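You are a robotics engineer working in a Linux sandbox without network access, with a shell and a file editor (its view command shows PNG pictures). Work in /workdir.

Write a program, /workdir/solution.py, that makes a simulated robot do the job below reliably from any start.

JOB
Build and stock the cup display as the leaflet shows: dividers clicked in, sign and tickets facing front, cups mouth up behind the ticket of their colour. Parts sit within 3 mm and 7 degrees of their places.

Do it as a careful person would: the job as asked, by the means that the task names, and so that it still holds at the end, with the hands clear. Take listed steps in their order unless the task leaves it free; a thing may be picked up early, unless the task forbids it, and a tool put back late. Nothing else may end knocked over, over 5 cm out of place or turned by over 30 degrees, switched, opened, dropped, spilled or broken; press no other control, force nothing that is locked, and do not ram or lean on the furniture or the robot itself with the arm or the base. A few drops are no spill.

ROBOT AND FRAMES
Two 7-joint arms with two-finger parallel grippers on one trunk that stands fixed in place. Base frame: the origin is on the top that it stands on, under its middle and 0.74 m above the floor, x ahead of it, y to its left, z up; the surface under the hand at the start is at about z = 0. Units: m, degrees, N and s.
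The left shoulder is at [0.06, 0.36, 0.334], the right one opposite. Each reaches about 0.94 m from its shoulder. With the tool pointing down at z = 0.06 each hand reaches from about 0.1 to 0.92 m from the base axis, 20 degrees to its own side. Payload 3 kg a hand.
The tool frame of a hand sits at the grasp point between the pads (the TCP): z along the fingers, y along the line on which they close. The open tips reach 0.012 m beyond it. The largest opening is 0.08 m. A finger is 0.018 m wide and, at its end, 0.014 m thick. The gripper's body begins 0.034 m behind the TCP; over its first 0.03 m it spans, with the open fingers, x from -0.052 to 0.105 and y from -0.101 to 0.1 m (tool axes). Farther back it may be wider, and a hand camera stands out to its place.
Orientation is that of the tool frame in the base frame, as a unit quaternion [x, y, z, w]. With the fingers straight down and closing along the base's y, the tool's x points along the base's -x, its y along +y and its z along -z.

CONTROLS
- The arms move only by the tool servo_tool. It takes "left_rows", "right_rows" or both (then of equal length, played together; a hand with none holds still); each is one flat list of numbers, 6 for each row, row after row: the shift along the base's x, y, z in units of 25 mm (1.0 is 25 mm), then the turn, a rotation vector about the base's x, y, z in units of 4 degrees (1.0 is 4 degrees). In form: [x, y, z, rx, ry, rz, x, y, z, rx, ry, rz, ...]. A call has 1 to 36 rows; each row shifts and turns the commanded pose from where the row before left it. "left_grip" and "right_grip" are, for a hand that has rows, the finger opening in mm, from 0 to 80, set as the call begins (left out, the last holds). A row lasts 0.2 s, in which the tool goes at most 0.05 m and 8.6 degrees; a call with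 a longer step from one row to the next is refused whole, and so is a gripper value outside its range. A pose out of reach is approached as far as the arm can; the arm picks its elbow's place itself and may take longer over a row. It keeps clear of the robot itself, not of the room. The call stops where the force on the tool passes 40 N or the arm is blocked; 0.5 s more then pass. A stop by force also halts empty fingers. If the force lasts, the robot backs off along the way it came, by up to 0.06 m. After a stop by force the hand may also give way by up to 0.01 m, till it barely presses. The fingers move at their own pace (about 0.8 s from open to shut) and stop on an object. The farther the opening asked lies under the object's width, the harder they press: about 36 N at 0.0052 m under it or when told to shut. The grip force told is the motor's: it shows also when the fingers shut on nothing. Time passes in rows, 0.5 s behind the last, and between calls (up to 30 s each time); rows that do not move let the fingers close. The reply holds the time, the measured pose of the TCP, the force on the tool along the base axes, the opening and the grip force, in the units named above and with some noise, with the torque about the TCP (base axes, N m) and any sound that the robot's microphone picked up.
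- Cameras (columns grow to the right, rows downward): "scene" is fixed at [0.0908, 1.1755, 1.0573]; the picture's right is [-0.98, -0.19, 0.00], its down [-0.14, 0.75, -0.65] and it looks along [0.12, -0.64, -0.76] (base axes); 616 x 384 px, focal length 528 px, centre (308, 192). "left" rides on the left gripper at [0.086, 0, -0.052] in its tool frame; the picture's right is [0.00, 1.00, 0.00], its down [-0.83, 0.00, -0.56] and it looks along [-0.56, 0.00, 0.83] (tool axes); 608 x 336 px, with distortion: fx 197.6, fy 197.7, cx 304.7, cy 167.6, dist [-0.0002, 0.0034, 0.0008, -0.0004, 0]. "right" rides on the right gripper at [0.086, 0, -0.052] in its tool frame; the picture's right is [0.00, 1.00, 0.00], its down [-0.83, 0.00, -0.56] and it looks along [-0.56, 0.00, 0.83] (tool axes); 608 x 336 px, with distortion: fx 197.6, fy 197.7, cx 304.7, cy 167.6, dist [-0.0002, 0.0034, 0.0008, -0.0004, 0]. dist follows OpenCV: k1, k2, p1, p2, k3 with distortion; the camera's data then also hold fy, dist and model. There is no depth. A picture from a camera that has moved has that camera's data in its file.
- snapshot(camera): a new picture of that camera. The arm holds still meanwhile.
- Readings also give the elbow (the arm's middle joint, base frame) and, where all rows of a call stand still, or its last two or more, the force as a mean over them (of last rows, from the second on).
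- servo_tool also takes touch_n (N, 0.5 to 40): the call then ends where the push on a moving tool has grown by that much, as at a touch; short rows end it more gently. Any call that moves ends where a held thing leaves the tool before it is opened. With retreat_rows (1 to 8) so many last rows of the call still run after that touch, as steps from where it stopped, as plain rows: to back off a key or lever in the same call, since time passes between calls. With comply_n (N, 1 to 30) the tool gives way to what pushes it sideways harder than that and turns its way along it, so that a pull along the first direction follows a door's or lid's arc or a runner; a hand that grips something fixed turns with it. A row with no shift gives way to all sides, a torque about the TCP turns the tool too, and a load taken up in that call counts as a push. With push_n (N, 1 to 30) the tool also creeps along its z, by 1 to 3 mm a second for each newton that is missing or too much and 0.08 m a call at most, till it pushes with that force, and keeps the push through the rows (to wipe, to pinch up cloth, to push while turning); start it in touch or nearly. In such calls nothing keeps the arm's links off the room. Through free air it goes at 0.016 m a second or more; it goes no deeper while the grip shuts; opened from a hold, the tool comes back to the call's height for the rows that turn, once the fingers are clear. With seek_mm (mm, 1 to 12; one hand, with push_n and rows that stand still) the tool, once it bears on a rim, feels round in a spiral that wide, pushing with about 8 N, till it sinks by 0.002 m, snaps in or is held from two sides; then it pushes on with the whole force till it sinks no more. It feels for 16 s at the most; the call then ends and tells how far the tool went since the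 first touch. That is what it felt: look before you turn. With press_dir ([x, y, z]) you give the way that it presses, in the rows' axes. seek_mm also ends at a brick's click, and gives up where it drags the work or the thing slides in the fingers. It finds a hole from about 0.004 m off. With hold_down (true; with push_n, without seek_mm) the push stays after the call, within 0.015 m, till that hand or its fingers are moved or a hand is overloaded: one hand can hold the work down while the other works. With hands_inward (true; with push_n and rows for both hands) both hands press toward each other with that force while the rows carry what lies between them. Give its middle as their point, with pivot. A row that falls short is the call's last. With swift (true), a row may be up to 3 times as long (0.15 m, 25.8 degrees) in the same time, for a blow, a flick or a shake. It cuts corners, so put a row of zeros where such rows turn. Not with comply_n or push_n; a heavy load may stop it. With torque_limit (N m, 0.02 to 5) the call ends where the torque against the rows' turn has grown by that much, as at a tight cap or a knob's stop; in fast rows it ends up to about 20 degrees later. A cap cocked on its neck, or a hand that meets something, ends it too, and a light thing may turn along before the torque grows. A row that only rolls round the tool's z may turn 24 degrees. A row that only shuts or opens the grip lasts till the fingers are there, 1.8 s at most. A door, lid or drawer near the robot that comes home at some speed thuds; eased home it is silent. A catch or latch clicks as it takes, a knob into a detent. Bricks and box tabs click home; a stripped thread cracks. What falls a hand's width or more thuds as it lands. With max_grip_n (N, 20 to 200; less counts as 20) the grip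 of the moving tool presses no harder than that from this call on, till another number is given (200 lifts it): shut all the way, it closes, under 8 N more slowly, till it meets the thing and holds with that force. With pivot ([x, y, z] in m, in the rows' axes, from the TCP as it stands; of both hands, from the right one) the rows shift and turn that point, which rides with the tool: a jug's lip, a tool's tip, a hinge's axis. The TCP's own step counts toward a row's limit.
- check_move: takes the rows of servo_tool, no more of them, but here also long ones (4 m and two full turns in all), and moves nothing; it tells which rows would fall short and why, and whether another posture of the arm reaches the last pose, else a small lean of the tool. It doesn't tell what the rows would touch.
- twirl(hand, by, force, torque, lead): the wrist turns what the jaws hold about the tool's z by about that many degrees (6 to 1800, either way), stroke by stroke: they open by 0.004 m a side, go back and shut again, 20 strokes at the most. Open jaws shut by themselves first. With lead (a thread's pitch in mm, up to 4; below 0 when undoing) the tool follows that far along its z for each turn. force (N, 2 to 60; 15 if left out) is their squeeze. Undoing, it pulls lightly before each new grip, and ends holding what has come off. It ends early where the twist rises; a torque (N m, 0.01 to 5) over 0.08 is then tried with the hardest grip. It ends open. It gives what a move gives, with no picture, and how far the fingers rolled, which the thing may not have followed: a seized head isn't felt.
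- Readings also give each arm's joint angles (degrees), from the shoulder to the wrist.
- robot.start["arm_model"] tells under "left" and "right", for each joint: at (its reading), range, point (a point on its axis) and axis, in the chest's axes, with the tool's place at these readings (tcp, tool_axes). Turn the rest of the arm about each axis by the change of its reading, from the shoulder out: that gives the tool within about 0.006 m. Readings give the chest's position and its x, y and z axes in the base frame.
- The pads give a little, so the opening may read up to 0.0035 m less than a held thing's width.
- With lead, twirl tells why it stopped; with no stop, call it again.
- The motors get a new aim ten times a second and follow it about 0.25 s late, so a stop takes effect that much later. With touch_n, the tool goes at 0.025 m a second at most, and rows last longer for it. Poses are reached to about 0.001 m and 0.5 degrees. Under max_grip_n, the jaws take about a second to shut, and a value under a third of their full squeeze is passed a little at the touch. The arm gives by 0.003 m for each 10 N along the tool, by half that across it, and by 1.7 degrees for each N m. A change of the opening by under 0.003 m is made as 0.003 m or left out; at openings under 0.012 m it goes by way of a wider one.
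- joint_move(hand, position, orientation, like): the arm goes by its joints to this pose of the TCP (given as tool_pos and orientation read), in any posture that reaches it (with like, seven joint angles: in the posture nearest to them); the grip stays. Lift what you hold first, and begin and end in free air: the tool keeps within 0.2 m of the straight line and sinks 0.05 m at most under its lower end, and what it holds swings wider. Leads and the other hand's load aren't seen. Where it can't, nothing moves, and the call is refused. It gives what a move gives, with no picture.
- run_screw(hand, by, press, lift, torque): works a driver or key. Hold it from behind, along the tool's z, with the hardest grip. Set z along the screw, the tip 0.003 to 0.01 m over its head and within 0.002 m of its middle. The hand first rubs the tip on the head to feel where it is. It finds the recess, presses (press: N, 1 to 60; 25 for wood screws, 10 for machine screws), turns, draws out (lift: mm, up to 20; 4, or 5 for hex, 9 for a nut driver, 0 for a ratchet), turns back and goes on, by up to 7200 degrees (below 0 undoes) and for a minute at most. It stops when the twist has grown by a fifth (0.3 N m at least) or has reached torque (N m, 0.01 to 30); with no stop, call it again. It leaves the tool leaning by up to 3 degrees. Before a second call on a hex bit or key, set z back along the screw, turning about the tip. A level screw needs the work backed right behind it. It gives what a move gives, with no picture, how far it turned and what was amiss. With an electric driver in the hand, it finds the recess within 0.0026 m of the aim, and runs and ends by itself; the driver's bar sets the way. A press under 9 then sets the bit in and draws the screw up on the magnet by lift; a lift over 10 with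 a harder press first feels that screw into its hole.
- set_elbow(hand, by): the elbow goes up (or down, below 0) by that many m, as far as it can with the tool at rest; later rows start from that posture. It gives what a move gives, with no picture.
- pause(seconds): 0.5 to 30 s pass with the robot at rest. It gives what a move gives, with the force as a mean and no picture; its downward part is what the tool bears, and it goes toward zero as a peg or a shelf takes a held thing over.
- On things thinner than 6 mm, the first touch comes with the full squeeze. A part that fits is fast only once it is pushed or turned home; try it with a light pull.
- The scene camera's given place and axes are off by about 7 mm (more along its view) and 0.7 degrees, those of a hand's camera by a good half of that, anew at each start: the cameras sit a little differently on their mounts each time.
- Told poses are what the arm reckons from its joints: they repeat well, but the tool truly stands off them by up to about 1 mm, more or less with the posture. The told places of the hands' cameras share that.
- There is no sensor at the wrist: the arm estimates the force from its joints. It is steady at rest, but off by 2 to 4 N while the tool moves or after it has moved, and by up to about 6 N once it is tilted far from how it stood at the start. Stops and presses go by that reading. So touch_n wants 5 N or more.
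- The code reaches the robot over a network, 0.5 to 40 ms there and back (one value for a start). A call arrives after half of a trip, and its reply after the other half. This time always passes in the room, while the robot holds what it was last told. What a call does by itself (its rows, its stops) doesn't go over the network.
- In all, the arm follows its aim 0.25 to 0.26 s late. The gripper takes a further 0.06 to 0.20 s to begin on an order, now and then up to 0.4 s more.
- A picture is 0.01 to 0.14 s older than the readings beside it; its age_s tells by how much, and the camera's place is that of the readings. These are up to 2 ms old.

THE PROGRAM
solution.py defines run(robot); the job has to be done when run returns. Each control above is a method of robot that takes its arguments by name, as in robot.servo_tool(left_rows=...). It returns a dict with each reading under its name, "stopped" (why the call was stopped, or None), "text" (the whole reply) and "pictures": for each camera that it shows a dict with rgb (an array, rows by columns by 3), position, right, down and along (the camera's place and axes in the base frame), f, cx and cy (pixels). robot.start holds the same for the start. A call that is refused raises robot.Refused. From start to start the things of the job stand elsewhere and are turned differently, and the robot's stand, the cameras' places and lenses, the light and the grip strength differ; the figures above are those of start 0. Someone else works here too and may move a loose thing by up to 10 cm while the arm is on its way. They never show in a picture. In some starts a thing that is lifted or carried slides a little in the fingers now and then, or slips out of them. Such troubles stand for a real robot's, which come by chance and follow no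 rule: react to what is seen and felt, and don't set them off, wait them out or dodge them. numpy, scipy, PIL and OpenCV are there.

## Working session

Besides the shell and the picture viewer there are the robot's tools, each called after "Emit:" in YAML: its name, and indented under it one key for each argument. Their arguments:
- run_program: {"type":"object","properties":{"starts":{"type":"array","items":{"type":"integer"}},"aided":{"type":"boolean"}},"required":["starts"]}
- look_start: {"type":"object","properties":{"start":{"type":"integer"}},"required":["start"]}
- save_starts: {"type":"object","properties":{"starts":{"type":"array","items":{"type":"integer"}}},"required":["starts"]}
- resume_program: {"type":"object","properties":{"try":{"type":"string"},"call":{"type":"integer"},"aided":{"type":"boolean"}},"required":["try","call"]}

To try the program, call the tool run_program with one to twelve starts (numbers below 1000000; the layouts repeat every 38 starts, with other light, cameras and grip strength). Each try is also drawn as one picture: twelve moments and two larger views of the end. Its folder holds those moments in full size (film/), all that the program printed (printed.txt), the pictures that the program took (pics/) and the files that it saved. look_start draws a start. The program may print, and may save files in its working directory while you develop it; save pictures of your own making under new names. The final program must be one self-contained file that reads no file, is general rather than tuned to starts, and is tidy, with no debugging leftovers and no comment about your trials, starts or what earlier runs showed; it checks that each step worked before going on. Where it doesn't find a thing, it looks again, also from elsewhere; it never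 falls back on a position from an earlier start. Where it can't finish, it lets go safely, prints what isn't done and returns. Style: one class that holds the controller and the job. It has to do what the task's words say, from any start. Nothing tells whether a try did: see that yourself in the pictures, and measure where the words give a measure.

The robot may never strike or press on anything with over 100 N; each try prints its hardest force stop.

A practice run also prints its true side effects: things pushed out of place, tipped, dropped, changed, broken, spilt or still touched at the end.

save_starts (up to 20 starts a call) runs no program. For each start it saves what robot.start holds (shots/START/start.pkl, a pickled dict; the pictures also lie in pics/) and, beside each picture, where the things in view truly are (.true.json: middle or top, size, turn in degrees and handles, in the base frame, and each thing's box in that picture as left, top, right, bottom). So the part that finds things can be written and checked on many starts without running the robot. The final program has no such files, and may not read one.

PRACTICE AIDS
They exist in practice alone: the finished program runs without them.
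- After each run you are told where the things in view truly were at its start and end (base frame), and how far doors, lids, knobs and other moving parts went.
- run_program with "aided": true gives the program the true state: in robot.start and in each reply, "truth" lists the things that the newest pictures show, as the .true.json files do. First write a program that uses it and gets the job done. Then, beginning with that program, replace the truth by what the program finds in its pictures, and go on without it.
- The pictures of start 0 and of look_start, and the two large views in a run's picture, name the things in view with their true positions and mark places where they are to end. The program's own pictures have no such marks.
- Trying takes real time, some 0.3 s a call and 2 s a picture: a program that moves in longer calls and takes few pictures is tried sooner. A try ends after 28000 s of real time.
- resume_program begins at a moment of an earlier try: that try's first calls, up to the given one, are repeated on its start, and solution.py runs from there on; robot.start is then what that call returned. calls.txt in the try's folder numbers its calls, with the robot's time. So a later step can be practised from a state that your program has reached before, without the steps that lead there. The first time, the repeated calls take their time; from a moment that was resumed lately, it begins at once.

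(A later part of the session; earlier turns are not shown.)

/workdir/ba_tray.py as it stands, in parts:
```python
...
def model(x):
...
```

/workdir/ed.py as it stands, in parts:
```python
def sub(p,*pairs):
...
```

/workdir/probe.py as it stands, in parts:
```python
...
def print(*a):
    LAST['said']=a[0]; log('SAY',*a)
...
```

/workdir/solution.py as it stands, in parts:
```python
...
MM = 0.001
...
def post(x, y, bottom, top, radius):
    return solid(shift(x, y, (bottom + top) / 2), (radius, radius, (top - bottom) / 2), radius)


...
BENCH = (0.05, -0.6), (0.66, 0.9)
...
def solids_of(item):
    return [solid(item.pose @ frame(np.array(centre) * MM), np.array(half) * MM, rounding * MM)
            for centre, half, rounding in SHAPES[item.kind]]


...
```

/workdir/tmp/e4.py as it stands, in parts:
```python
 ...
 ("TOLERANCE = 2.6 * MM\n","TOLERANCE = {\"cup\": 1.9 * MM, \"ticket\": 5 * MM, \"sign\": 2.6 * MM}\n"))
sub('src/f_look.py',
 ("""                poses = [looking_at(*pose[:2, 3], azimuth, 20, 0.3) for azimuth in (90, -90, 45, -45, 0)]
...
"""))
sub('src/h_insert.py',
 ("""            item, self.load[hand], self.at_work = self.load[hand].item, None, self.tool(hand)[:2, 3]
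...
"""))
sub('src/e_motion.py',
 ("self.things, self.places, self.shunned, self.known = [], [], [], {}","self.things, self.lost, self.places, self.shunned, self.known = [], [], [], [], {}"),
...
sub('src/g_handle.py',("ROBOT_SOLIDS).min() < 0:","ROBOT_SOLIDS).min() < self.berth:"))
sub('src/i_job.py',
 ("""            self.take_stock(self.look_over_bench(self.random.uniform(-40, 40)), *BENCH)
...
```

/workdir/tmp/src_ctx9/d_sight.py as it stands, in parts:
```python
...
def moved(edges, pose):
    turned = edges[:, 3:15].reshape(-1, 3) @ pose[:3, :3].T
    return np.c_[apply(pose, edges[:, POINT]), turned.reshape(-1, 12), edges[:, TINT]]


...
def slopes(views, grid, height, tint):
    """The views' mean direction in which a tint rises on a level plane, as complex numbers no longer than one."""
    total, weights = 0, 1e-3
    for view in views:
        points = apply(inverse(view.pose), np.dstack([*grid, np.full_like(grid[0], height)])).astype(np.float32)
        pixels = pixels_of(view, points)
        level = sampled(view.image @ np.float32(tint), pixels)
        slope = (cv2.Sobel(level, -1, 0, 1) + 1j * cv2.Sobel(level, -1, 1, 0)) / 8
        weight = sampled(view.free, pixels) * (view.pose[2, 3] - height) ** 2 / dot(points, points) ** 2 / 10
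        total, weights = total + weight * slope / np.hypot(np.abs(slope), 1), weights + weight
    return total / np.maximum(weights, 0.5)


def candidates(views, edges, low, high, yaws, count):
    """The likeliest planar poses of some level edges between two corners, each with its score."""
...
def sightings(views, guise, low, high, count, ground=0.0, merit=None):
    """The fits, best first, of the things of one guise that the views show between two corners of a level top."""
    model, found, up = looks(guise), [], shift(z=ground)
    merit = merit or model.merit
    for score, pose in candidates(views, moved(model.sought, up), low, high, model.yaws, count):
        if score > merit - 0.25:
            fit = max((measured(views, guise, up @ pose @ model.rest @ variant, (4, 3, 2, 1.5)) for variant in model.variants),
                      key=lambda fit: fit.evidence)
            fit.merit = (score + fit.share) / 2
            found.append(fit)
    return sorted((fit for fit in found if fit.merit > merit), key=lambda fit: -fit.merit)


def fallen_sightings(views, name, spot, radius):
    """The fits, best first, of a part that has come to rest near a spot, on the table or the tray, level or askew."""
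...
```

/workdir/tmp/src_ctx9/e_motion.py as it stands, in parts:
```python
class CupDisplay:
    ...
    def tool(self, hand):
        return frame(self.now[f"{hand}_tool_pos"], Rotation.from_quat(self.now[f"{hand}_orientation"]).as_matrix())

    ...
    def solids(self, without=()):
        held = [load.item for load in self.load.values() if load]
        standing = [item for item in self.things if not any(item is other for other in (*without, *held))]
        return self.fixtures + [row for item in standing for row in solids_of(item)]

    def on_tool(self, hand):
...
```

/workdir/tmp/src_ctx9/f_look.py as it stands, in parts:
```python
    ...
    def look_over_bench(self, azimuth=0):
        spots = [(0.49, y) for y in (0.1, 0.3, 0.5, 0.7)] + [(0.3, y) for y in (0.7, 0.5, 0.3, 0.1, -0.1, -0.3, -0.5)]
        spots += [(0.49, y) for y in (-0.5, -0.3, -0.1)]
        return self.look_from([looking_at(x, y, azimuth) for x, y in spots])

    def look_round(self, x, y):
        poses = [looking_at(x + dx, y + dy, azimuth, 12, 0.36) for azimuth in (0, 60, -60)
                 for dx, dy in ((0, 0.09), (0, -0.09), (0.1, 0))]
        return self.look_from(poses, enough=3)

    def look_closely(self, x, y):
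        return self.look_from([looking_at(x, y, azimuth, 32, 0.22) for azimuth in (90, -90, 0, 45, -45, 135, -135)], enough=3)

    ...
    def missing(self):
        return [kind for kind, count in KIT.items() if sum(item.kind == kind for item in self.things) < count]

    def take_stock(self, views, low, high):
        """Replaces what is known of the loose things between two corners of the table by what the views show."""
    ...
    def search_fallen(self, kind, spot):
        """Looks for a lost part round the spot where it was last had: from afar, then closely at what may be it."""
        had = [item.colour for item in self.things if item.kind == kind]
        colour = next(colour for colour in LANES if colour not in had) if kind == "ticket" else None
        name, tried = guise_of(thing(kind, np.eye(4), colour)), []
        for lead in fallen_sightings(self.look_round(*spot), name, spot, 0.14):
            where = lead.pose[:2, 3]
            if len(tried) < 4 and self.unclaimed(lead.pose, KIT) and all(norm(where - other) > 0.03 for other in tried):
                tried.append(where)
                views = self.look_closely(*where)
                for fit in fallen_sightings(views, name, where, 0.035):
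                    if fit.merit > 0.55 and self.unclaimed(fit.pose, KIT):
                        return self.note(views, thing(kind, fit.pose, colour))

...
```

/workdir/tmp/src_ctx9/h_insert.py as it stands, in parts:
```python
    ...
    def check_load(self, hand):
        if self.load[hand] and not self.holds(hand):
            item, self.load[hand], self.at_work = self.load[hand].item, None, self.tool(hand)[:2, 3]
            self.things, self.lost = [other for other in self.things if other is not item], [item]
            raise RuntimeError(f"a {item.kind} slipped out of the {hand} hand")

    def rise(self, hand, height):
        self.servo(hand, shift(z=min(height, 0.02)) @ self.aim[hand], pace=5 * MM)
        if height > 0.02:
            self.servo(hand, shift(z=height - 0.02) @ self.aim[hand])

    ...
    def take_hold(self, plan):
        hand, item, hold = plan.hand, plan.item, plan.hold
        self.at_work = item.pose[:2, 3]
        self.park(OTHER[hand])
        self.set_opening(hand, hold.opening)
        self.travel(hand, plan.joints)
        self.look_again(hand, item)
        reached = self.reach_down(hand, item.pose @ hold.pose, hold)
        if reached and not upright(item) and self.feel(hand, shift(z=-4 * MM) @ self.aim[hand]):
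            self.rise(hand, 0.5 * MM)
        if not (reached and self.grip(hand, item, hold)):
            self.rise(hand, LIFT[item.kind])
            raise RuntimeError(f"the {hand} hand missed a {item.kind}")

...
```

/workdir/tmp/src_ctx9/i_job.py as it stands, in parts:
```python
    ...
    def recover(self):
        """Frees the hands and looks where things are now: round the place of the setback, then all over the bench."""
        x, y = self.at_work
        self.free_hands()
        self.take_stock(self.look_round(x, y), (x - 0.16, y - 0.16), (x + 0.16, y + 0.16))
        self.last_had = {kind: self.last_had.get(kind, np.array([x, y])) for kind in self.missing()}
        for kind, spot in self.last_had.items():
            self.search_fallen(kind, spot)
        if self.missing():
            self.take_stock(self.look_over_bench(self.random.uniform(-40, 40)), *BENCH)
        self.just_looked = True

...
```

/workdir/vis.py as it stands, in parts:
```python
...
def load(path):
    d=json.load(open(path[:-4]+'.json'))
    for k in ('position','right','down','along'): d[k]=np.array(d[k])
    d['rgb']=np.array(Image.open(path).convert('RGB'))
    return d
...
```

```bash
cd /workdir && grep -n -A22 "missing \[\]" runs/045_start9/log.txt | sed -n '24,60p' | cut -c1-200; grep -B14 "missing \[\]" runs/045_start9/log.txt | tail -16 | cut -c1-160
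```

```text
24-  seen divider [0.7,0.0,0.1] y0 t5 share 0.60
25-    feel False [4.8 0.6 1. ] []
26-    feel False [-2.2  0.1  4.8] []
27-    along False [0.1 0.2 5. ]
28-    feel True [-0.1  0.4 12.1] [(0.1, 3)]
29-    feel True left 5.6 [(0.1, 5)]
30-    press 64.2 [ 0 -6 17] ['heard: snap']
31-  placed divider [-0.2,-0.1,0.0] y-0 t0 fit [0. 0. 0.] share 0.60 True 
32-[372s 550r] divider  [260.1 352.6] r w4 lean0 at[25,0,14] op20 to [302.1 165.1] side1 c0.8
33-  seen divider [-0.1,-0.5,0.0] y-0 t0 share 0.70
34-    feel True [  3.9  -0.  -17.4] [(0.1, 1)]
35-    feel False [-3.  0.  4.] []
36-    along False [-2.7  0.7  3.7]
37-    along False [-2.3  0.4  3.6]
38-    along False [-1.9 -0.1  3.6]
39-    feel True [-2.2  0.  11. ] [(0.1, 3)]
40-    SLID -17.4
41-    feel True left 5.4 [(0.1, 4)]
42-    press 64.1 [ 1 -5 15] ['heard: snap']
43-  placed divider [-0.1,-0.1,0.0] y-0 t0 fit [0. 0. 0.] share 0.70 True 
44-[431s 628r] divider  [247.8 484.2] l w4 lean24 at[25,0,14] op20 to [302.1 235.1] side1 c2.9
--
111:    missing []
112-[1345s 1817r] stop  [127.4 -80.6] r w52 lean15 at[0,0,27] op54 to [226.2  60.1] side-1 c3.7
113-  seen stop ? share 0.53
114-    feel True [ 4.2  0.4 -5.5] [(0.5, 4)]
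115-    feel False [-2.9 -0.5  4.9] []
116-    along True [ 6.  -0.5  3.6]
117-    SLID -5.5
118-SAY Setback: the stop did not meet the end of its slot.
119-    feel False left -0.6 []
120-[1398s 1913r] ticket green [135.7 -76.2] l w5 lean0 at[0,0,13] op21 to [204.2  60. ] side-1 c1.9
121-  seen ticket ? share 0.56
122-SAY Setback: the left hand missed a ticket.
123-  RECOVER 1431s Setback: the left hand missed a ticket.  [('l', array([135. , -77.1,  96.3]), np.float64(22.1))]
124-      far green ticket 3 [136. -76.] [([160, -135, 21], 13, 0.55)]
125-      close green ticket 3 [ 160. -135.] [([166, -145, 23], 16, 0.42)]
--
SAY Setback: no way to bring a stop to its place.
  RECOVER 1111s Setback: no way to bring a stop to its place.  [('r', array([474.2, -90.2, 291.2]), np.float64(79.9))]
      far stop 3 [226.  52.] [([138, -77, 15], 5, 0.67)]
      close stop 3 [153. -66.] [([133, -88, 16], 19, 0.45)]
      close stop 3 [344.  60.] [([374, 68, 2], 89, 0.36)]
      close stop 3 [354. 132.] []
      close stop 3 [307.  61.] []
    truth stop None [226.  63.  38.] (-90.0, 72) off 67.4 now 67.4
    missing ['stop']
SAY Setback: no way to bring a stop to its place.
  RECOVER 1279s Setback: no way to bring a stop to its place.  [('r', array([ 471.4, -100. ,  291. ]), np.float64(79.9))]
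      far stop 3 [226.  52.] [([139, -77, 15], 5, 0.68)]
      close stop 3 [143. -74.] [([127, -81, 17], 21, 0.57)]
    truth stop None [226.  63.  38.] (-90.0, 72) off 67.4 now 67.4
    missing []
```

```bash
cd /workdir && grep -n -B2 -A28 "SLIP ticket above \[203.5" runs/045_start22/log.txt | cut -c1-200; grep -B14 -A3 BAD runs/045_start22/log.txt | cut -c1-160
```

```text
66-[548s 842r] ticket yellow [156.4 -32. ] r w52 lean25 at[0,0,17] op54 to [203.6 329.7] side1 c2.7
67-  seen ticket [-0.1,0.8,0.0] y1 t0 share 0.60
68:   SLIP ticket above [203.5 336.   98. ]
69-SAY Setback: a ticket slipped out of the right hand.
70-  RECOVER 569s Setback: a ticket slipped out of the right hand.  [('r', array([203.5, 337.7, 114.4]), np.float64(62.4))]
71-      far yellow ticket 3 [204. 338.] [([201, 335, 25], 18, 0.65)]
72-      close yellow ticket 2 [201. 335.] [([203, 340, 27], 12, 0.6)]
73-    truth ticket yellow [204. 340.  31.] (-90.0, 19) off 80.6 now 3.8
74-    missing []
75-[622s 933r] ticket yellow [203.2 340.1] r w52 lean20 at[0,-4,20] op54 to [203.6 329.7] side1 c4.7
76-  seen ticket [1.9,-2.2,3.3] y-3 t19 share 0.47
77-  ! r [205.4 335.1  57.6] e [0. 0. 0.] [0. 0. 0.] F [-3 -2  3] w 53.5 stopped in row 5 (right hand): the force on the tool changed by as much as was asked; the commanded pose now l 
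78-  ! r [204.6 333.2  56.8] e [0. 0. 0.] [0. 0. 0.] F [-2  0  3] w 53.5 stopped in row 5 (right hand): the force on the tool changed by as much as was asked; the commanded pose now l 
79-  ! r [205.9 335.8  57.4] e [0. 0. 0.] [0. 0. 0.] F [-2  0  2] w 53.5 stopped in row 5 (right hand): the force on the tool changed by as much as was asked; the commanded pose now l 
80-    feel False [4.9 0.  2.7] []
81-    feel False [-2.3  0.1  4.7] []
82-    along True [7.1 0.1 4.9]
83-SAY Setback: the ticket did not meet the end of its slot.
84-  RECOVER 669s Setback: the ticket did not meet the end of its slot.  [('r', array([207.6, 340.8,  55.3]), np.float64(52.1))]
85-    feel True left 1.0 [(0.2, 5)]
86-    missing []
87-[710s 1047r] ticket yellow [451.6 329.4] r w52 lean30 at[0,0,17] op64 to [203.6 329.7] side1 c2.9
88-  seen ticket [-0.1,0.7,0.0] y-2 t0 share 0.66
89-    feel False [ 4.8 -0.5  1. ] []
90-    feel False [-2.4 -0.1  4.7] []
91-    along False [ 0.2 -0.2  4.5]
92-    feel True [ 0.6 -0.8  2.3] [(0.1, 6)]
93-    feel False [0.3 0.7 7.1] []
94-  placed ticket [0.3,-0.4,0.0] y0 t0 fit [0. 0. 0.] share 0.76 True 
95-[787s 1158r] ticket red [139.9  34.2] r w52 lean20 at[0,-4,20] op64 to [203.7 399.7] side-1 c4.2
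96-  seen ticket [-0.2,-0.6,0.0] y-0 t0 share 0.57
[787s 1158r] ticket red [139.9  34.2] r w52 lean20 at[0,-4,20] op64 to [203.7 399.7] side-1 c4.2
  seen ticket [-0.2,-0.6,0.0] y-0 t0 share 0.57
   SLIP ticket above [203.6 393.2  96.6]
SAY Setback: a ticket slipped out of the right hand.
  RECOVER 813s Setback: a ticket slipped out of the right hand.  [('r', array([207.8, 391. , 117.8]), np.float64(62.1))]
      far red ticket 3 [208. 391.] [([204, 398, 37], 0, 0.78)]
      close red ticket 2 [204. 398.] [([203, 396, 28], 18, 0.72)]
    truth ticket red [204. 396.  30.] (-89.0, 16) off 66.6 now 2.7
    missing []
[859s 1277r] ticket red [202.6 396.2] l w52 lean35 at[0,0,20] op54 to [451.6 329.4] side0 c10.5
  seen ticket [0.6,-5.3,2.7] y-3 t16 share 0.46
  ! l [198.5 401.   55.1] e [0. 0. 0.] [0. 0. 0.] F [-1 -1  0] w 54.3 stopped in row 6 (left hand): the force on the tool changed by as much as was asked; the c
  ! l [198.9 399.5  55.5] e [0. 0. 0.] [0. 0. 0.] F [-2  0  1] w 54.3 stopped in row 6 (left hand): the force on the tool changed by as much as was asked; the c
    feel False left 0.9 []
  placed ticket [1.4,-4.6,0.0] y-3 t0 fit [0. 0. 0.] share 0.92 True BAD
[928s 1359r] ticket red [451.6 329.4] r w52 lean25 at[0,-4,20] op64 to [203.7 399.7] side-1 c4.3
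  seen ticket [-1.7,2.3,0.0] y-1 t0 share 0.68
    feel False [4.5 0.  1.1] []
```

```bash
cd /workdir && python3 - <<'EOF'
from ed import sub
sub('src/d_sight.py',("""    for score, pose in candidates(views, moved(model.sought, up), low, high, model.yaws, count):
        if score > merit - 0.25:""","""    for score, pose in candidates(views, moved(model.sought, up), low, high, model.yaws, count):
        if score > merit - 0.25:"""),
("    total, weights = 0, 1e-3\n","    total, weights = np.zeros(grid[0].shape), 1e-3\n"))
sub('src/e_motion.py',("""        return self.fixtures + [row for item in standing for row in solids_of(item)]
""","""        stray_sign = [post(*self.last_had["sign"], 0, 0.17, 0.125)] if "sign" in self.last_had else []
        return self.fixtures + stray_sign + [row for item in standing for row in solids_of(item)]
"""))
sub('src/h_insert.py',("""            item, self.load[hand], self.at_work = self.load[hand].item, None, self.tool(hand)[:2, 3]
            self.things, self.lost = [other for other in self.things if other is not item], [item]
""","""            load, item, self.load[hand] = self.load[hand], self.load[hand].item, None
            self.at_work = self.last_had[item.kind] = (self.tool(hand) @ load.pose)[:2, 3]
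            self.things, self.lost = [other for other in self.things if other is not item], [item]
"""),("self.rise(hand, 0.5 * MM)","self.rise(hand, 1 * MM)"))
sub('src/f_look.py',("views = self.look_closely(*where)\n","views = self.look_closely(*where) or self.look_round(*where)\n"))
sub('src/i_job.py',("""        self.last_had = {kind: self.last_had.get(kind, np.array([x, y])) for kind in self.missing()}
        for kind, spot in self.last_had.items():
            self.search_fallen(kind, spot)
        if self.missing():
            self.take_stock(self.look_over_bench(self.random.uniform(-40, 40)), *BENCH)
""","""        for kind in self.missing():
            self.search_fallen(kind, self.last_had.setdefault(kind, np.array([x, y])))
        if self.missing():
            self.take_stock(self.look_over_bench(self.random.uniform(-40, 40)), *BENCH)
        self.last_had = {kind: spot for kind, spot in self.last_had.items() if kind in self.missing()}
"""))
EOF
./build.sh dev.py probe.py && python3 -c "
import solution as S, numpy as np
print(S.fallen_sightings([], 'stop', np.array([.3,.1]), .035), S.sightings([], 'cup', (0,0),(.1,.1),3))" ; rm -f log.txt
```

```text
[] []
```

Emit:
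run_program:
  starts: [100,101,102,103,104,105,106,107,108,109,110,111]
  aided: true

```text
start 100: the program ran to its end; ended at 984 s after 643 calls; force stops 1, the hardest at 42 N; side effects: none; picture: runs/048_start100/film.png
truly, at the start (base frame, m): front stop middle [0.162, 0.13, 0.03], turned -84.0 degrees; red price ticket middle [0.122, 0.058, 0.023], turned -84.0 degrees; small red cup middle [0.35, 0.06, 0.03], turned -90.0 degrees; small red cup middle [0.537, -0.01, 0.03], turned -122.0 degrees; front stop middle [0.169, 0.063, 0.03], turned -84.0 degrees; yellow price ticket middle [0.129, -0.01, 0.023], turned -84.0 degrees; small yellow cup middle [0.316, -0.07, 0.03], turned -63.0 degrees; small yellow cup middle [0.466, 0.206, 0.03], turned -116.0 degrees; front stop middle [0.176, -0.005, 0.03], turned -84.0 degrees; green price ticket middle [0.115, 0.125, 0.023], turned -84.0 degrees; small green cup middle [0.35, 0.148, 0.03], turned -40.0 degrees; small green cup middle [0.434, 0.048, 0.03], turned -66.0 degrees; header sign middle [0.443, 0.627, 0.08], turned -75.0 degrees; lane divider middle [0.287, 0.511, 0.023], turned -73.0 degrees; lane divider middle [0.267, 0.564, 0.023], turned -85.0 degrees; lane divider middle [0.288, 0.609, 0.023], turned -87.0 degrees
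truly, at the end (base frame, m): front stop middle [0.226, 0.26, 0.031], turned -90.0 degrees; red price ticket middle [0.204, 0.4, 0.024], turned -90.0 degrees; small red cup middle [0.267, 0.4, 0.036], turned 150.0 degrees; small red cup middle [0.336, 0.399, 0.036], turned -151.0 degrees; front stop middle [0.226, 0.33, 0.031], turned -90.0 degrees; yellow price ticket middle [0.204, 0.33, 0.024], turned -90.0 degrees; small yellow cup middle [0.267, 0.331, 0.036], turned 177.0 degrees; small yellow cup middle [0.337, 0.33, 0.036], turned 125.0 degrees; front stop middle [0.226, 0.4, 0.031], turned -90.0 degrees; green price ticket middle [0.204, 0.26, 0.024], turned -90.0 degrees; small green cup middle [0.267, 0.261, 0.036], turned -162.0 degrees; small green cup middle [0.338, 0.261, 0.036], turned 173.0 degrees; header sign middle [0.381, 0.33, 0.081], turned -90.0 degrees; lane divider middle [0.302, 0.365, 0.029], turned -90.0 degrees; lane divider middle [0.302, 0.435, 0.029], turned -90.0 degrees; lane divider middle [0.302, 0.225, 0.029], turned -90.0 degrees

start 101: the program ran to its end; ended at 1211 s after 812 calls; force stops 1, the hardest at 45 N; side effects: none; picture: runs/048_start101/film.png
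truly, at the start (base frame, m): front stop middle [0.203, 0.227, 0.03], turned -94.0 degrees; red price ticket middle [0.149, 0.163, 0.023], turned -94.0 degrees; small red cup middle [0.334, 0.16, 0.03], turned -84.0 degrees; small red cup middle [0.45, 0.055, 0.03], turned -113.0 degrees; front stop middle [0.197, 0.159, 0.03], turned -94.0 degrees; yellow price ticket middle [0.144, 0.095, 0.023], turned -94.0 degrees; small yellow cup middle [0.346, 0.082, 0.03], turned -86.0 degrees; small yellow cup middle [0.483, 0.275, 0.03], turned -98.0 degrees; front stop middle [0.192, 0.092, 0.03], turned -94.0 degrees; green price ticket middle [0.155, 0.231, 0.023], turned -94.0 degrees; small green cup middle [0.35, 0.248, 0.03], turned -40.0 degrees; small green cup middle [0.477, 0.181, 0.03], turned -71.0 degrees; header sign middle [0.414, 0.741, 0.08], turned -87.0 degrees; lane divider middle [0.219, 0.616, 0.023], turned -82.0 degrees; lane divider middle [0.3, 0.661, 0.023], turned -90.0 degrees; lane divider middle [0.253, 0.696, 0.023], turned -88.0 degrees
truly, at the end (base frame, m): front stop middle [0.227, 0.36, 0.031], turned -90.0 degrees; red price ticket middle [0.204, 0.5, 0.024], turned -90.0 degrees; small red cup middle [0.337, 0.499, 0.036], turned -24.0 degrees; small red cup middle [0.267, 0.498, 0.036], turned -78.0 degrees; front stop middle [0.226, 0.5, 0.031], turned -90.0 degrees; yellow price ticket middle [0.204, 0.429, 0.024], turned -90.0 degrees; small yellow cup middle [0.268, 0.431, 0.036], turned -120.0 degrees; small yellow cup middle [0.337, 0.431, 0.036], turned -10.0 degrees; front stop middle [0.226, 0.43, 0.031], turned -90.0 degrees; green price ticket middle [0.204, 0.36, 0.024], turned -90.0 degrees; small green cup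 middle [0.267, 0.36, 0.036], turned -161.0 degrees; small green cup middle [0.337, 0.359, 0.036], turned 138.0 degrees; header sign middle [0.381, 0.43, 0.081], turned -90.0 degrees; lane divider middle [0.302, 0.395, 0.029], turned -90.0 degrees; lane divider middle [0.302, 0.465, 0.029], turned -90.0 degrees; lane divider middle [0.302, 0.325, 0.029], turned -90.0 degrees

start 102: the program ran to its end; ended at 1147 s after 797 calls; force stops 0; side effects: none; picture: runs/048_start102/film.png
truly, at the start (base frame, m): front stop middle [0.153, 0.146, 0.03], turned -73.0 degrees; red price ticket middle [0.127, 0.067, 0.023], turned -73.0 degrees; small red cup middle [0.35, 0.06, 0.03], turned -90.0 degrees; small red cup middle [0.551, 0.031, 0.03], turned -138.0 degrees; front stop middle [0.173, 0.081, 0.03], turned -73.0 degrees; yellow price ticket middle [0.146, 0.002, 0.023], turned -73.0 degrees; small yellow cup middle [0.308, -0.07, 0.03], turned -26.0 degrees; small yellow cup middle [0.463, 0.152, 0.03], turned -97.0 degrees; front stop middle [0.192, 0.016, 0.03], turned -73.0 degrees; green price ticket middle [0.107, 0.132, 0.023], turned -73.0 degrees; small green cup middle [0.35, 0.148, 0.03], turned -40.0 degrees; small green cup middle [0.434, 0.032, 0.03], turned -74.0 degrees; header sign middle [0.461, 0.483, 0.08], turned -90.0 degrees; lane divider middle [0.282, 0.507, 0.023], turned -83.0 degrees; lane divider middle [0.241, 0.57, 0.023], turned -90.0 degrees; lane divider middle [0.229, 0.613, 0.023], turned -95.0 degrees
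truly, at the end (base frame, m): front stop middle [0.227, 0.33, 0.031], turned -90.0 degrees; red price ticket middle [0.167, 0.395, 0.003], turned -90.0 degrees; small red cup middle [0.267, 0.4, 0.036], turned 120.0 degrees; small red cup middle [0.337, 0.401, 0.036], turned 100.0 degrees; front stop middle [0.226, 0.26, 0.031], turned -90.0 degrees; yellow price ticket middle [0.204, 0.33, 0.024], turned -90.0 degrees; small yellow cup middle [0.267, 0.33, 0.036], turned -143.0 degrees; small yellow cup middle [0.337, 0.33, 0.036], turned 149.0 degrees; front stop middle [0.226, 0.4, 0.031], turned -90.0 degrees; green price ticket middle [0.205, 0.26, 0.024], turned -89.0 degrees; small green cup middle [0.337, 0.262, 0.036], turned -161.0 degrees; small green cup middle [0.267, 0.261, 0.036], turned 166.0 degrees; header sign middle [0.382, 0.33, 0.081], turned -90.0 degrees; lane divider middle [0.302, 0.365, 0.029], turned -90.0 degrees; lane divider middle [0.303, 0.295, 0.029], turned -90.0 degrees; lane divider middle [0.302, 0.435, 0.029], turned -90.0 degrees

start 103: the program ran to its end; ended at 1130 s after 752 calls; force stops 0; side effects: none; picture: runs/048_start103/film.png
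truly, at the start (base frame, m): front stop middle [0.265, -0.287, 0.03], turned -102.0 degrees; red price ticket middle [0.203, -0.344, 0.023], turned -102.0 degrees; small red cup middle [0.35, -0.34, 0.03], turned -90.0 degrees; small red cup middle [0.514, -0.437, 0.03], turned -99.0 degrees; front stop middle [0.25, -0.354, 0.03], turned -102.0 degrees; yellow price ticket middle [0.189, -0.41, 0.023], turned -102.0 degrees; small yellow cup middle [0.353, -0.475, 0.03], turned -51.0 degrees; small yellow cup middle [0.442, -0.252, 0.03], turned -90.0 degrees; front stop middle [0.236, -0.42, 0.03], turned -102.0 degrees; green price ticket middle [0.218, -0.277, 0.023], turned -102.0 degrees; small green cup middle [0.35, -0.252, 0.03], turned -40.0 degrees; small green cup middle [0.442, -0.34, 0.03], turned -65.0 degrees; header sign middle [0.396, 0.222, 0.08], turned -90.0 degrees; lane divider middle [0.184, 0.174, 0.023], turned -88.0 degrees; lantern post middle [0.441, -0.578, 0.079], turned 90.0 degrees; lantern post middle [0.389, -0.578, 0.079], turned 90.0 degrees
truly, at the end (base frame, m): front stop middle [0.226, 0.0, 0.031], turned -90.0 degrees; red price ticket middle [0.204, 0.001, 0.024], turned -90.0 degrees; small red cup middle [0.337, 0.0, 0.036], turned 150.0 degrees; small red cup middle [0.267, 0.0, 0.036], turned 110.0 degrees; front stop middle [0.226, -0.069, 0.031], turned -90.0 degrees; yellow price ticket middle [0.204, -0.07, 0.024], turned -90.0 degrees; small yellow cup middle [0.338, -0.07, 0.036], turned -79.0 degrees; small yellow cup middle [0.267, -0.07, 0.036], turned 150.0 degrees; front stop middle [0.226, -0.139, 0.031], turned -90.0 degrees; green price ticket middle [0.204, -0.139, 0.024], turned -90.0 degrees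; small green cup middle [0.338, -0.14, 0.036], turned -131.0 degrees; small green cup middle [0.267, -0.139, 0.036], turned 173.0 degrees; header sign middle [0.381, -0.069, 0.081], turned -90.0 degrees; lane divider middle [0.302, -0.035, 0.029], turned -90.0 degrees; lane divider middle [0.302, -0.105, 0.029], turned -90.0 degrees; lane divider middle [0.302, -0.175, 0.029], turned 90.0 degrees

start 104: the program ran to its end; ended at 1025 s after 656 calls; force stops 0; side effects: none; picture: runs/048_start104/film.png
truly, at the start (base frame, m): front stop middle [0.244, -0.308, 0.03], turned -94.0 degrees; red price ticket middle [0.192, -0.372, 0.023], turned -94.0 degrees; small red cup middle [0.35, -0.34, 0.03], turned -90.0 degrees; small red cup middle [0.521, -0.431, 0.03], turned -78.0 degrees; front stop middle [0.239, -0.375, 0.03], turned -94.0 degrees; yellow price ticket middle [0.187, -0.44, 0.023], turned -94.0 degrees; small yellow cup middle [0.365, -0.472, 0.03], turned -70.0 degrees; small yellow cup middle [0.458, -0.249, 0.03], turned -91.0 degrees; front stop middle [0.235, -0.443, 0.03], turned -94.0 degrees; green price ticket middle [0.196, -0.305, 0.023], turned -94.0 degrees; small green cup middle [0.35, -0.252, 0.03], turned -40.0 degrees; small green cup middle [0.517, -0.34, 0.03], turned -59.0 degrees; header sign middle [0.425, 0.208, 0.08], turned -86.0 degrees; lane divider middle [0.21, 0.098, 0.023], turned -98.0 degrees; lane divider middle [0.296, 0.15, 0.023], turned -93.0 degrees; lane divider middle [0.178, 0.204, 0.023], turned -89.0 degrees
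truly, at the end (base frame, m): front stop middle [0.226, -0.14, 0.031], turned -90.0 degrees; red price ticket middle [0.204, 0.001, 0.024], turned -90.0 degrees; small red cup middle [0.266, -0.001, 0.036], turned 150.0 degrees; small red cup middle [0.337, -0.001, 0.036], turned -169.0 degrees; front stop middle [0.226, -0.07, 0.031], turned -90.0 degrees; yellow price ticket middle [0.204, -0.07, 0.024], turned -90.0 degrees; small yellow cup middle [0.267, -0.07, 0.036], turned -102.0 degrees; small yellow cup middle [0.337, -0.07, 0.036], turned 147.0 degrees; front stop middle [0.226, 0.0, 0.031], turned -90.0 degrees; green price ticket middle [0.204, -0.139, 0.024], turned -90.0 degrees; small green cup middle [0.337, -0.14, 0.036], turned -161.0 degrees; small green cup middle [0.267, -0.141, 0.036], turned 180.0 degrees; header sign middle [0.381, -0.069, 0.081], turned -90.0 degrees; lane divider middle [0.303, 0.035, 0.029], turned -90.0 degrees; lane divider middle [0.302, -0.175, 0.029], turned -90.0 degrees; lane divider middle [0.302, -0.035, 0.029], turned -90.0 degrees

start 105: the program ran to its end; ended at 1157 s after 818 calls; force stops 0; side effects: none; picture: runs/048_start105/film.png
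truly, at the start (base frame, m): front stop middle [0.223, -0.267, 0.03], turned -77.0 degrees; red price ticket middle [0.191, -0.344, 0.023], turned -77.0 degrees; small red cup middle [0.35, -0.34, 0.03], turned -90.0 degrees; small red cup middle [0.428, -0.461, 0.03], turned -43.0 degrees; front stop middle [0.238, -0.333, 0.03], turned -77.0 degrees; yellow price ticket middle [0.206, -0.41, 0.023], turned -77.0 degrees; small yellow cup middle [0.332, -0.43, 0.03], turned -107.0 degrees; small yellow cup middle [0.447, -0.185, 0.03], turned -91.0 degrees; front stop middle [0.253, -0.399, 0.03], turned -77.0 degrees; green price ticket middle [0.176, -0.277, 0.023], turned -77.0 degrees; small green cup middle [0.35, -0.252, 0.03], turned -40.0 degrees; small green cup middle [0.514, -0.339, 0.03], turned -64.0 degrees; header sign middle [0.441, 0.198, 0.08], turned -101.0 degrees; lane divider middle [0.182, 0.113, 0.023], turned -84.0 degrees; lane divider middle [0.288, 0.162, 0.023], turned -89.0 degrees; lane divider middle [0.233, 0.205, 0.023], turned -94.0 degrees
truly, at the end (base frame, m): front stop middle [0.226, -0.14, 0.031], turned -90.0 degrees; red price ticket middle [0.204, 0.001, 0.024], turned -91.0 degrees; small red cup middle [0.337, 0.0, 0.036], turned -180.0 degrees; small red cup middle [0.267, 0.0, 0.036], turned -43.0 degrees; front stop middle [0.226, 0.0, 0.031], turned -90.0 degrees; yellow price ticket middle [0.204, -0.07, 0.024], turned -90.0 degrees; small yellow cup middle [0.337, -0.07, 0.036], turned 101.0 degrees; small yellow cup middle [0.267, -0.07, 0.036], turned 150.0 degrees; front stop middle [0.226, -0.07, 0.031], turned -90.0 degrees; green price ticket middle [0.203, -0.14, 0.024], turned -90.0 degrees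; small green cup middle [0.337, -0.139, 0.036], turned -130.0 degrees; small green cup middle [0.267, -0.139, 0.036], turned 179.0 degrees; header sign middle [0.381, -0.07, 0.081], turned -90.0 degrees; lane divider middle [0.302, 0.035, 0.029], turned -90.0 degrees; lane divider middle [0.302, -0.035, 0.029], turned -90.0 degrees; lane divider middle [0.302, -0.105, 0.029], turned -91.0 degrees

start 106: the program ran to its end; ended at 952 s after 606 calls; force stops 0; side effects: none; picture: runs/048_start106/film.png
truly, at the start (base frame, m): front stop middle [0.218, 0.119, 0.03], turned -79.0 degrees; red price ticket middle [0.184, 0.043, 0.023], turned -79.0 degrees; small red cup middle [0.346, 0.061, 0.03], turned -90.0 degrees; small red cup middle [0.569, 0.028, 0.03], turned -145.0 degrees; front stop middle [0.231, 0.052, 0.03], turned -79.0 degrees; yellow price ticket middle [0.197, -0.023, 0.023], turned -79.0 degrees; small yellow cup middle [0.364, -0.037, 0.03], turned -84.0 degrees; small yellow cup middle [0.467, 0.173, 0.03], turned -117.0 degrees; front stop middle [0.244, -0.014, 0.03], turned -79.0 degrees; green price ticket middle [0.171, 0.11, 0.023], turned -79.0 degrees; small green cup middle [0.35, 0.148, 0.03], turned -40.0 degrees; small green cup middle [0.47, 0.028, 0.03], turned -62.0 degrees; header sign middle [0.454, 0.509, 0.08], turned -90.0 degrees; lane divider middle [0.302, 0.511, 0.023], turned -83.0 degrees; lane divider middle [0.14, 0.505, 0.023], turned -71.0 degrees; lane divider middle [0.267, 0.596, 0.023], turned -105.0 degrees
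truly, at the end (base frame, m): front stop middle [0.226, 0.26, 0.031], turned -90.0 degrees; red price ticket middle [0.204, 0.4, 0.024], turned -90.0 degrees; small red cup middle [0.267, 0.401, 0.036], turned 150.0 degrees; small red cup middle [0.338, 0.4, 0.036], turned -23.0 degrees; front stop middle [0.226, 0.4, 0.031], turned -90.0 degrees; yellow price ticket middle [0.204, 0.329, 0.024], turned -90.0 degrees; small yellow cup middle [0.266, 0.329, 0.036], turned 158.0 degrees; small yellow cup middle [0.337, 0.331, 0.036], turned 123.0 degrees; front stop middle [0.226, 0.33, 0.031], turned -90.0 degrees; green price ticket middle [0.204, 0.26, 0.024], turned -90.0 degrees; small green cup middle [0.336, 0.261, 0.036], turned -161.0 degrees; small green cup middle [0.267, 0.26, 0.036], turned 175.0 degrees; header sign middle [0.382, 0.33, 0.081], turned -90.0 degrees; lane divider middle [0.302, 0.225, 0.029], turned -90.0 degrees; lane divider middle [0.302, 0.435, 0.029], turned -90.0 degrees; lane divider middle [0.302, 0.295, 0.029], turned -90.0 degrees

start 107: the program ran to its end; ended at 1032 s after 673 calls; force stops 0; side effects: none; picture: runs/048_start107/film.png
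truly, at the start (base frame, m): front stop middle [0.155, 0.127, 0.03], turned -71.0 degrees; red price ticket middle [0.132, 0.048, 0.023], turned -71.0 degrees; small red cup middle [0.35, 0.06, 0.03], turned -90.0 degrees; small red cup middle [0.555, 0.017, 0.03], turned -122.0 degrees; front stop middle [0.177, 0.063, 0.03], turned -71.0 degrees; yellow price ticket middle [0.154, -0.017, 0.023], turned -71.0 degrees; small yellow cup middle [0.419, -0.044, 0.03], turned 156.0 degrees; small yellow cup middle [0.454, 0.236, 0.03], turned -80.0 degrees; front stop middle [0.199, -0.001, 0.03], turned -71.0 degrees; green price ticket middle [0.11, 0.112, 0.023], turned -71.0 degrees; small green cup middle [0.35, 0.148, 0.03], turned -40.0 degrees; small green cup middle [0.463, 0.063, 0.03], turned -77.0 degrees; header sign middle [0.403, 0.651, 0.08], turned -87.0 degrees; lane divider middle [0.22, 0.51, 0.023], turned -93.0 degrees; lane divider middle [0.26, 0.564, 0.023], turned -80.0 degrees; lane divider middle [0.266, 0.608, 0.023], turned -94.0 degrees
truly, at the end (base frame, m): front stop middle [0.226, 0.26, 0.031], turned -90.0 degrees; red price ticket middle [0.204, 0.4, 0.024], turned -90.0 degrees; small red cup middle [0.337, 0.4, 0.036], turned -60.0 degrees; small red cup middle [0.267, 0.401, 0.036], turned 116.0 degrees; front stop middle [0.226, 0.33, 0.031], turned -90.0 degrees; yellow price ticket middle [0.204, 0.33, 0.024], turned -90.0 degrees; small yellow cup middle [0.337, 0.329, 0.036], turned 36.0 degrees; small yellow cup middle [0.267, 0.33, 0.036], turned 162.0 degrees; front stop middle [0.226, 0.4, 0.031], turned -90.0 degrees; green price ticket middle [0.204, 0.26, 0.024], turned -90.0 degrees; small green cup middle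 [0.337, 0.26, 0.036], turned -162.0 degrees; small green cup middle [0.267, 0.26, 0.036], turned 162.0 degrees; header sign middle [0.381, 0.33, 0.081], turned -90.0 degrees; lane divider middle [0.302, 0.295, 0.029], turned -90.0 degrees; lane divider middle [0.302, 0.225, 0.029], turned -90.0 degrees; lane divider middle [0.302, 0.435, 0.029], turned -90.0 degrees

start 108: the program ran to its end; ended at 998 s after 640 calls; force stops 0; side effects: none; picture: runs/048_start108/film.png
truly, at the start (base frame, m): front stop middle [0.156, 0.069, 0.03], turned -89.0 degrees; red price ticket middle [0.109, 0.0, 0.023], turned -89.0 degrees; small red cup middle [0.311, -0.041, 0.03], turned -83.0 degrees; small red cup middle [0.455, -0.151, 0.03], turned -147.0 degrees; front stop middle [0.157, 0.001, 0.03], turned -89.0 degrees; yellow price ticket middle [0.111, -0.068, 0.023], turned -89.0 degrees; small yellow cup middle [0.354, -0.169, 0.03], turned -85.0 degrees; small yellow cup middle [0.466, 0.091, 0.03], turned -81.0 degrees; front stop middle [0.159, -0.067, 0.03], turned -89.0 degrees; green price ticket middle [0.108, 0.068, 0.023], turned -89.0 degrees; small green cup middle [0.35, 0.048, 0.03], turned -40.0 degrees; small green cup middle [0.444, -0.006, 0.03], turned -69.0 degrees; header sign middle [0.455, 0.491, 0.08], turned -97.0 degrees; lane divider middle [0.252, 0.406, 0.023], turned -84.0 degrees; lane divider middle [0.216, 0.449, 0.023], turned -97.0 degrees; lane divider middle [0.294, 0.516, 0.004], turned 84.0 degrees
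truly, at the end (base frame, m): front stop middle [0.226, 0.23, 0.031], turned -90.0 degrees; red price ticket middle [0.204, 0.3, 0.024], turned -90.0 degrees; small red cup middle [0.267, 0.3, 0.036], turned 158.0 degrees; small red cup middle [0.337, 0.3, 0.036], turned 96.0 degrees; front stop middle [0.226, 0.3, 0.031], turned -90.0 degrees; yellow price ticket middle [0.204, 0.23, 0.024], turned -90.0 degrees; small yellow cup middle [0.267, 0.23, 0.036], turned -175.0 degrees; small yellow cup middle [0.337, 0.229, 0.036], turned 160.0 degrees; front stop middle [0.226, 0.16, 0.031], turned -90.0 degrees; green price ticket middle [0.204, 0.16, 0.024], turned -90.0 degrees; small green cup middle [0.267, 0.161, 0.036], turned -162.0 degrees; small green cup middle [0.337, 0.16, 0.036], turned 171.0 degrees; header sign middle [0.381, 0.229, 0.081], turned -90.0 degrees; lane divider middle [0.302, 0.265, 0.029], turned -90.0 degrees; lane divider middle [0.302, 0.195, 0.029], turned -90.0 degrees; lane divider middle [0.302, 0.335, 0.029], turned -90.0 degrees

start 109: the program ran to its end; ended at 1379 s after 1062 calls; force stops 0; side effects: cups divider on the floor; picture: runs/048_start109/film.png
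truly, at the start (base frame, m): front stop middle [0.205, -0.173, 0.03], turned -76.0 degrees; red price ticket middle [0.175, -0.251, 0.023], turned -76.0 degrees; small red cup middle [0.35, -0.24, 0.03], turned -90.0 degrees; small red cup middle [0.491, -0.354, 0.03], turned -102.0 degrees; front stop middle [0.221, -0.24, 0.03], turned -76.0 degrees; yellow price ticket middle [0.191, -0.317, 0.023], turned -76.0 degrees; small yellow cup middle [0.342, -0.329, 0.03], turned -75.0 degrees; small yellow cup middle [0.473, -0.088, 0.03], turned -115.0 degrees; front stop middle [0.237, -0.306, 0.03], turned -76.0 degrees; green price ticket middle [0.159, -0.185, 0.023], turned -76.0 degrees; small green cup middle [0.35, -0.152, 0.03], turned -40.0 degrees; small green cup middle [0.495, -0.255, 0.03], turned -52.0 degrees; header sign middle [0.406, 0.295, 0.08], turned -91.0 degrees; lane divider middle [0.209, 0.191, 0.023], turned -75.0 degrees; lane divider middle [0.284, 0.253, 0.023], turned -98.0 degrees; lane divider middle [0.26, 0.301, 0.023], turned -88.0 degrees
truly, at the end (base frame, m): front stop middle [0.226, 0.1, 0.031], turned -90.0 degrees; red price ticket middle [0.204, 0.101, 0.024], turned -90.0 degrees; small red cup middle [0.267, 0.101, 0.036], turned 150.0 degrees; small red cup middle [0.337, 0.101, 0.036], turned 168.0 degrees; front stop middle [0.226, 0.031, 0.031], turned -90.0 degrees; yellow price ticket middle [0.204, 0.03, 0.024], turned -90.0 degrees; small yellow cup middle [0.267, 0.03, 0.036], turned 166.0 degrees; small yellow cup middle [0.337, 0.03, 0.036], turned 127.0 degrees; front stop middle [0.226, -0.04, 0.031], turned -90.0 degrees; green price ticket middle [0.204, -0.04, 0.024], turned -90.0 degrees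; small green cup middle [0.338, -0.039, 0.036], turned -159.0 degrees; small green cup middle [0.267, -0.04, 0.036], turned -169.0 degrees; header sign middle [0.381, 0.03, 0.081], turned -90.0 degrees; lane divider middle [0.302, 0.065, 0.029], turned -90.0 degrees; lane divider middle [0.302, -0.005, 0.029], turned -90.0 degrees; lane divider middle [0.302, -0.075, 0.029], turned -90.0 degrees

start 110: the program ran to its end; ended at 1066 s after 689 calls; force stops 1, the hardest at 48 N; side effects: none; picture: runs/048_start110/film.png
truly, at the start (base frame, m): front stop middle [0.158, 0.222, 0.03], turned -70.0 degrees; red price ticket middle [0.136, 0.141, 0.023], turned -70.0 degrees; small red cup middle [0.348, 0.162, 0.03], turned -89.0 degrees; small red cup middle [0.455, 0.052, 0.03], turned -145.0 degrees; front stop middle [0.181, 0.158, 0.03], turned -70.0 degrees; yellow price ticket middle [0.16, 0.077, 0.023], turned -70.0 degrees; small yellow cup middle [0.334, 0.044, 0.03], turned -174.0 degrees; small yellow cup middle [0.466, 0.362, 0.03], turned -53.0 degrees; front stop middle [0.205, 0.094, 0.03], turned -70.0 degrees; green price ticket middle [0.113, 0.205, 0.023], turned -70.0 degrees; small green cup middle [0.35, 0.248, 0.03], turned -40.0 degrees; small green cup middle [0.489, 0.24, 0.03], turned 151.0 degrees; header sign middle [0.47, 0.568, 0.08], turned -94.0 degrees; lane divider middle [0.182, 0.591, 0.023], turned -85.0 degrees; lane divider middle [0.345, 0.676, 0.023], turned -89.0 degrees; lane divider middle [0.175, 0.665, 0.023], turned -95.0 degrees
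truly, at the end (base frame, m): front stop middle [0.226, 0.5, 0.031], turned -90.0 degrees; red price ticket middle [0.204, 0.5, 0.024], turned -90.0 degrees; small red cup middle [0.337, 0.5, 0.036], turned 40.0 degrees; small red cup middle [0.267, 0.499, 0.036], turned -81.0 degrees; front stop middle [0.226, 0.36, 0.031], turned -90.0 degrees; yellow price ticket middle [0.204, 0.43, 0.024], turned -90.0 degrees; small yellow cup middle [0.266, 0.431, 0.036], turned 64.0 degrees; small yellow cup middle [0.337, 0.43, 0.036], turned -53.0 degrees; front stop middle [0.226, 0.43, 0.031], turned -90.0 degrees; green price ticket middle [0.204, 0.36, 0.024], turned -90.0 degrees; small green cup middle [0.266, 0.361, 0.036], turned -161.0 degrees; small green cup middle [0.337, 0.36, 0.036], turned -119.0 degrees; header sign middle [0.381, 0.43, 0.081], turned -90.0 degrees; lane divider middle [0.302, 0.535, 0.029], turned -90.0 degrees; lane divider middle [0.302, 0.465, 0.029], turned -90.0 degrees; lane divider middle [0.302, 0.395, 0.029], turned -90.0 degrees

start 111: the program ran to its end; ended at 875 s after 589 calls; force stops 0; side effects: none; picture: runs/048_start111/film.png
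truly, at the start (base frame, m): front stop middle [0.254, -0.187, 0.03], turned -84.0 degrees; red price ticket middle [0.214, -0.259, 0.023], turned -84.0 degrees; small red cup middle [0.35, -0.24, 0.03], turned -90.0 degrees; small red cup middle [0.448, -0.37, 0.03], turned -103.0 degrees; yellow price ticket middle [0.221, -0.327, 0.023], turned -84.0 degrees; small yellow cup middle [0.347, -0.328, 0.03], turned -58.0 degrees; small yellow cup middle [0.44, -0.12, 0.03], turned -90.0 degrees; green price ticket middle [0.206, -0.192, 0.023], turned -84.0 degrees; small green cup middle [0.35, -0.152, 0.03], turned -40.0 degrees; small green cup middle [0.442, -0.24, 0.03], turned -65.0 degrees; header sign middle [0.51, 0.28, 0.08], turned -106.0 degrees; lane divider middle [0.274, 0.219, 0.023], turned -99.0 degrees; lane divider middle [0.284, 0.262, 0.023], turned -88.0 degrees; lane divider middle [0.333, 0.309, 0.023], turned -101.0 degrees; lane divider middle [0.321, 0.383, 0.023], turned -80.0 degrees; lantern post middle [0.441, -0.478, 0.079], turned 90.0 degrees
truly, at the end (base frame, m): front stop middle [0.226, -0.039, 0.031], turned -90.0 degrees; red price ticket middle [0.205, 0.1, 0.024], turned -90.0 degrees; small red cup middle [0.267, 0.1, 0.036], turned 150.0 degrees; small red cup middle [0.337, 0.101, 0.036], turned 137.0 degrees; front stop middle [0.226, 0.101, 0.031], turned -90.0 degrees; yellow price ticket middle [0.204, 0.03, 0.024], turned -90.0 degrees; small yellow cup middle [0.267, 0.03, 0.036], turned -177.0 degrees; small yellow cup middle [0.337, 0.03, 0.036], turned 150.0 degrees; front stop middle [0.227, 0.03, 0.031], turned -90.0 degrees; green price ticket middle [0.204, -0.04, 0.024], turned -90.0 degrees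; small green cup middle [0.268, -0.039, 0.036], turned -161.0 degrees; small green cup middle [0.337, -0.039, 0.036], turned 173.0 degrees; header sign middle [0.381, 0.03, 0.081], turned -90.0 degrees; lane divider middle [0.302, -0.005, 0.029], turned -90.0 degrees; lane divider middle [0.302, 0.135, 0.029], turned -90.0 degrees; lane divider middle [0.302, 0.065, 0.029], turned -90.0 degrees
```

```bash
cd /workdir; for s in 100 101 102 103 104 105 106 107 108 109 110 111; do echo "== $s"; grep -E "SAY|SLID|BAD|CRASH|truth|^end|40 N|REVIEW \[\(" runs/048_start$s/log.txt | cut -c1-150 | uniq | head -14; done
```

```text
== 100
    SLID 2.0
SAY Setback: a cup does not show where it was.
    truth cup yellow [445. 257.  30.] (-116.0, 0) off 54.4 now 0.6
SAY The display is built and stocked.
end 983.5 1368 placed 17
== 101
SAY Setback: no way to bring a cup to its place.
REVIEW [('s', '[-0.1,2.0,0.0] y-0 t2')] open 1 seen 15
SAY Not done: red cup.
end 1210.7 1786 placed 16
== 102
    SLID -2.3
    SLID 2.2
    SLID -4.1
SAY Setback: the right hand missed a ticket.
    truth ticket red [167. 395.   3.] (-90.0, 90) off 40.6 now 1.3
SAY Setback: no way to bring a ticket to its place.
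SAY Setback: a cup slipped out of the right hand.
    truth cup yellow [466. 148.  30.] (-90.0, 0) off 116.0 now 0.2
SAY Not done: red ticket.
end 1147.2 1606 placed 16
== 103
SAY Setback: a divider slipped out of the left hand.
    truth divider None [ 309. -194.   14.] (72.0, 106) off 316.3 now 0.9
    SLID 2.5
SAY Setback: no free way for the right arm.
REVIEW [('s', '[0.6,2.0,0.0] y-0 t1')] open 0 seen 16
SAY The display is built and stocked.
end 1129.5 1569 placed 17
== 104
REVIEW [('s', '[1.1,1.8,0.0] y-0 t1')] open 0 seen 16
SAY The display is built and stocked.
end 1024.6 1516 placed 17
== 105
SAY Setback: the left hand missed a ticket.
SAY Setback: a cup slipped out of the left hand.
    truth cup yellow [ 357. -374.   30.] (-140.0, 0) off 121.7 now 0.5
SAY The display is built and stocked.
end 1156.7 1635 placed 17
== 106
    SLID 2.6
SAY The display is built and stocked.
end 952.2 1437 placed 17
== 107
SAY Setback: the right hand missed a cup.
    truth cup red [317.   3.  30.] (-90.0, 0) off 66.8 now 0.4
    truth sign None [403. 651.  80.] (-87.0, 2) off 4.3 now 4.3
SAY The display is built and stocked.
end 1032.3 1497 placed 17
== 108
SAY Setback: a divider does not show where it was.
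    truth divider None [267. 464.   4.] (84.0, 96) off 59.0 now 0.4
REVIEW [('s', '[-0.7,2.5,0.0] y0 t2')] open 0 seen 16
SAY The display is built and stocked.
end 997.8 1434 placed 17
== 109
SAY Setback: a divider slipped out of the right hand.
    truth cup green [ 292. -137.   30.] (-39.0, 0) off 59.4 now 59.4
    truth divider None [210. 216.   4.] (104.0, 96) off 208.1 now 0.9
SAY Setback: a divider slipped out of the left hand.
    truth cup green [ 292. -137.   30.] (-39.0, 0) off 59.4 now 0.7
SAY Setback: no way to bring a divider to its place.
SAY Not done: divider.
end 1379.3 1877 placed 16
== 110
SAY The display is built and stocked.
end 1066.2 1570 placed 17
== 111
    SLID -16.8
    SLID -3.2
SAY The display is built and stocked.
end 875.1 1246 placed 17
```

```bash
cd /workdir && for s in 100 101 110; do echo "== $s"; grep -B8 -A2 -E "limit at" runs/048_start$s/log.txt | cut -c1-200 | head -14; cat runs/048_start$s/printed.txt | tail -3 | cut -c1-200; done; echo; grep -A14 -E "^\[.*ticket red" runs/048_start102/log.txt | cut -c1-190 | head -40
```

```text
== 100
== 101
== 110

[630s 950r] ticket red [127.7  67.4] r w52 lean20 at[0,-4,20] op64 to [204.1 400.1] side-1 c3.5
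  seen ticket [-0.1,0.2,0.0] y0 t0 share 0.75
    feel True [ 4.6  0.2 -4.1] [(0.1, 5)]
    feel True [-3.3 -0.5  0.3] [(0.2, 3)]
    feel True [-4.   1.3 -1.9] [(0.1, 3)]
    feel True [-2.7 -0.3 -1.9] [(0.2, 4)]
    feel True [-3.   1.8 -2. ] [(0.1, 3)]
    feel True [-4.1 -2.7 -1.8] [(0.2, 4)]
    feel True [-3.4  1.  -1.5] [(0.1, 4)]
    feel True [-3.5  0.2 -1.4] [(0.2, 3)]
    feel True [-3.4  0.8 -1.6] [(0.1, 4)]
    feel True [-3.5 -1.8 -1.4] [(0.2, 4)]
    feel False [-2.5  4.   4.7] []
    along False [2.7 4.4 3.1]
    feel False [3.4 2.7 9.7] []
--
[707s 1051r] ticket red [198.1 403.2] r w52 lean20 at[0,-4,20] op54 to [204.1 400.1] side-1 c4.6
  seen ticket ? share 0.41
SAY Setback: the right hand missed a ticket.
  RECOVER 722s Setback: the right hand missed a ticket.  [('r', array([204.1, 406.3, 104.7]), np.float64(54.4))]
      far red ticket 3 [198. 403.] [([169, 395, 2], 89, 0.88)]
      close red ticket 3 [169. 395.] [([168, 394, 2], 89, 0.89)]
    truth ticket red [167. 395.   3.] (-90.0, 90) off 40.6 now 1.3
    missing []
SAY Setback: no way to bring a ticket to its place.
  RECOVER 763s Setback: no way to bring a ticket to its place.  [('l', array([261.1, 407.4, 271.6]), np.float64(79.9))]
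    missing []
SAY Setback: no way to bring a ticket to its place.
  RECOVER 783s Setback: no way to bring a ticket to its place.  [('l', array([191. , 480.3, 271.7]), np.float64(79.9))]
    missing []
SAY Setback: no way to bring a ticket to its place.
```

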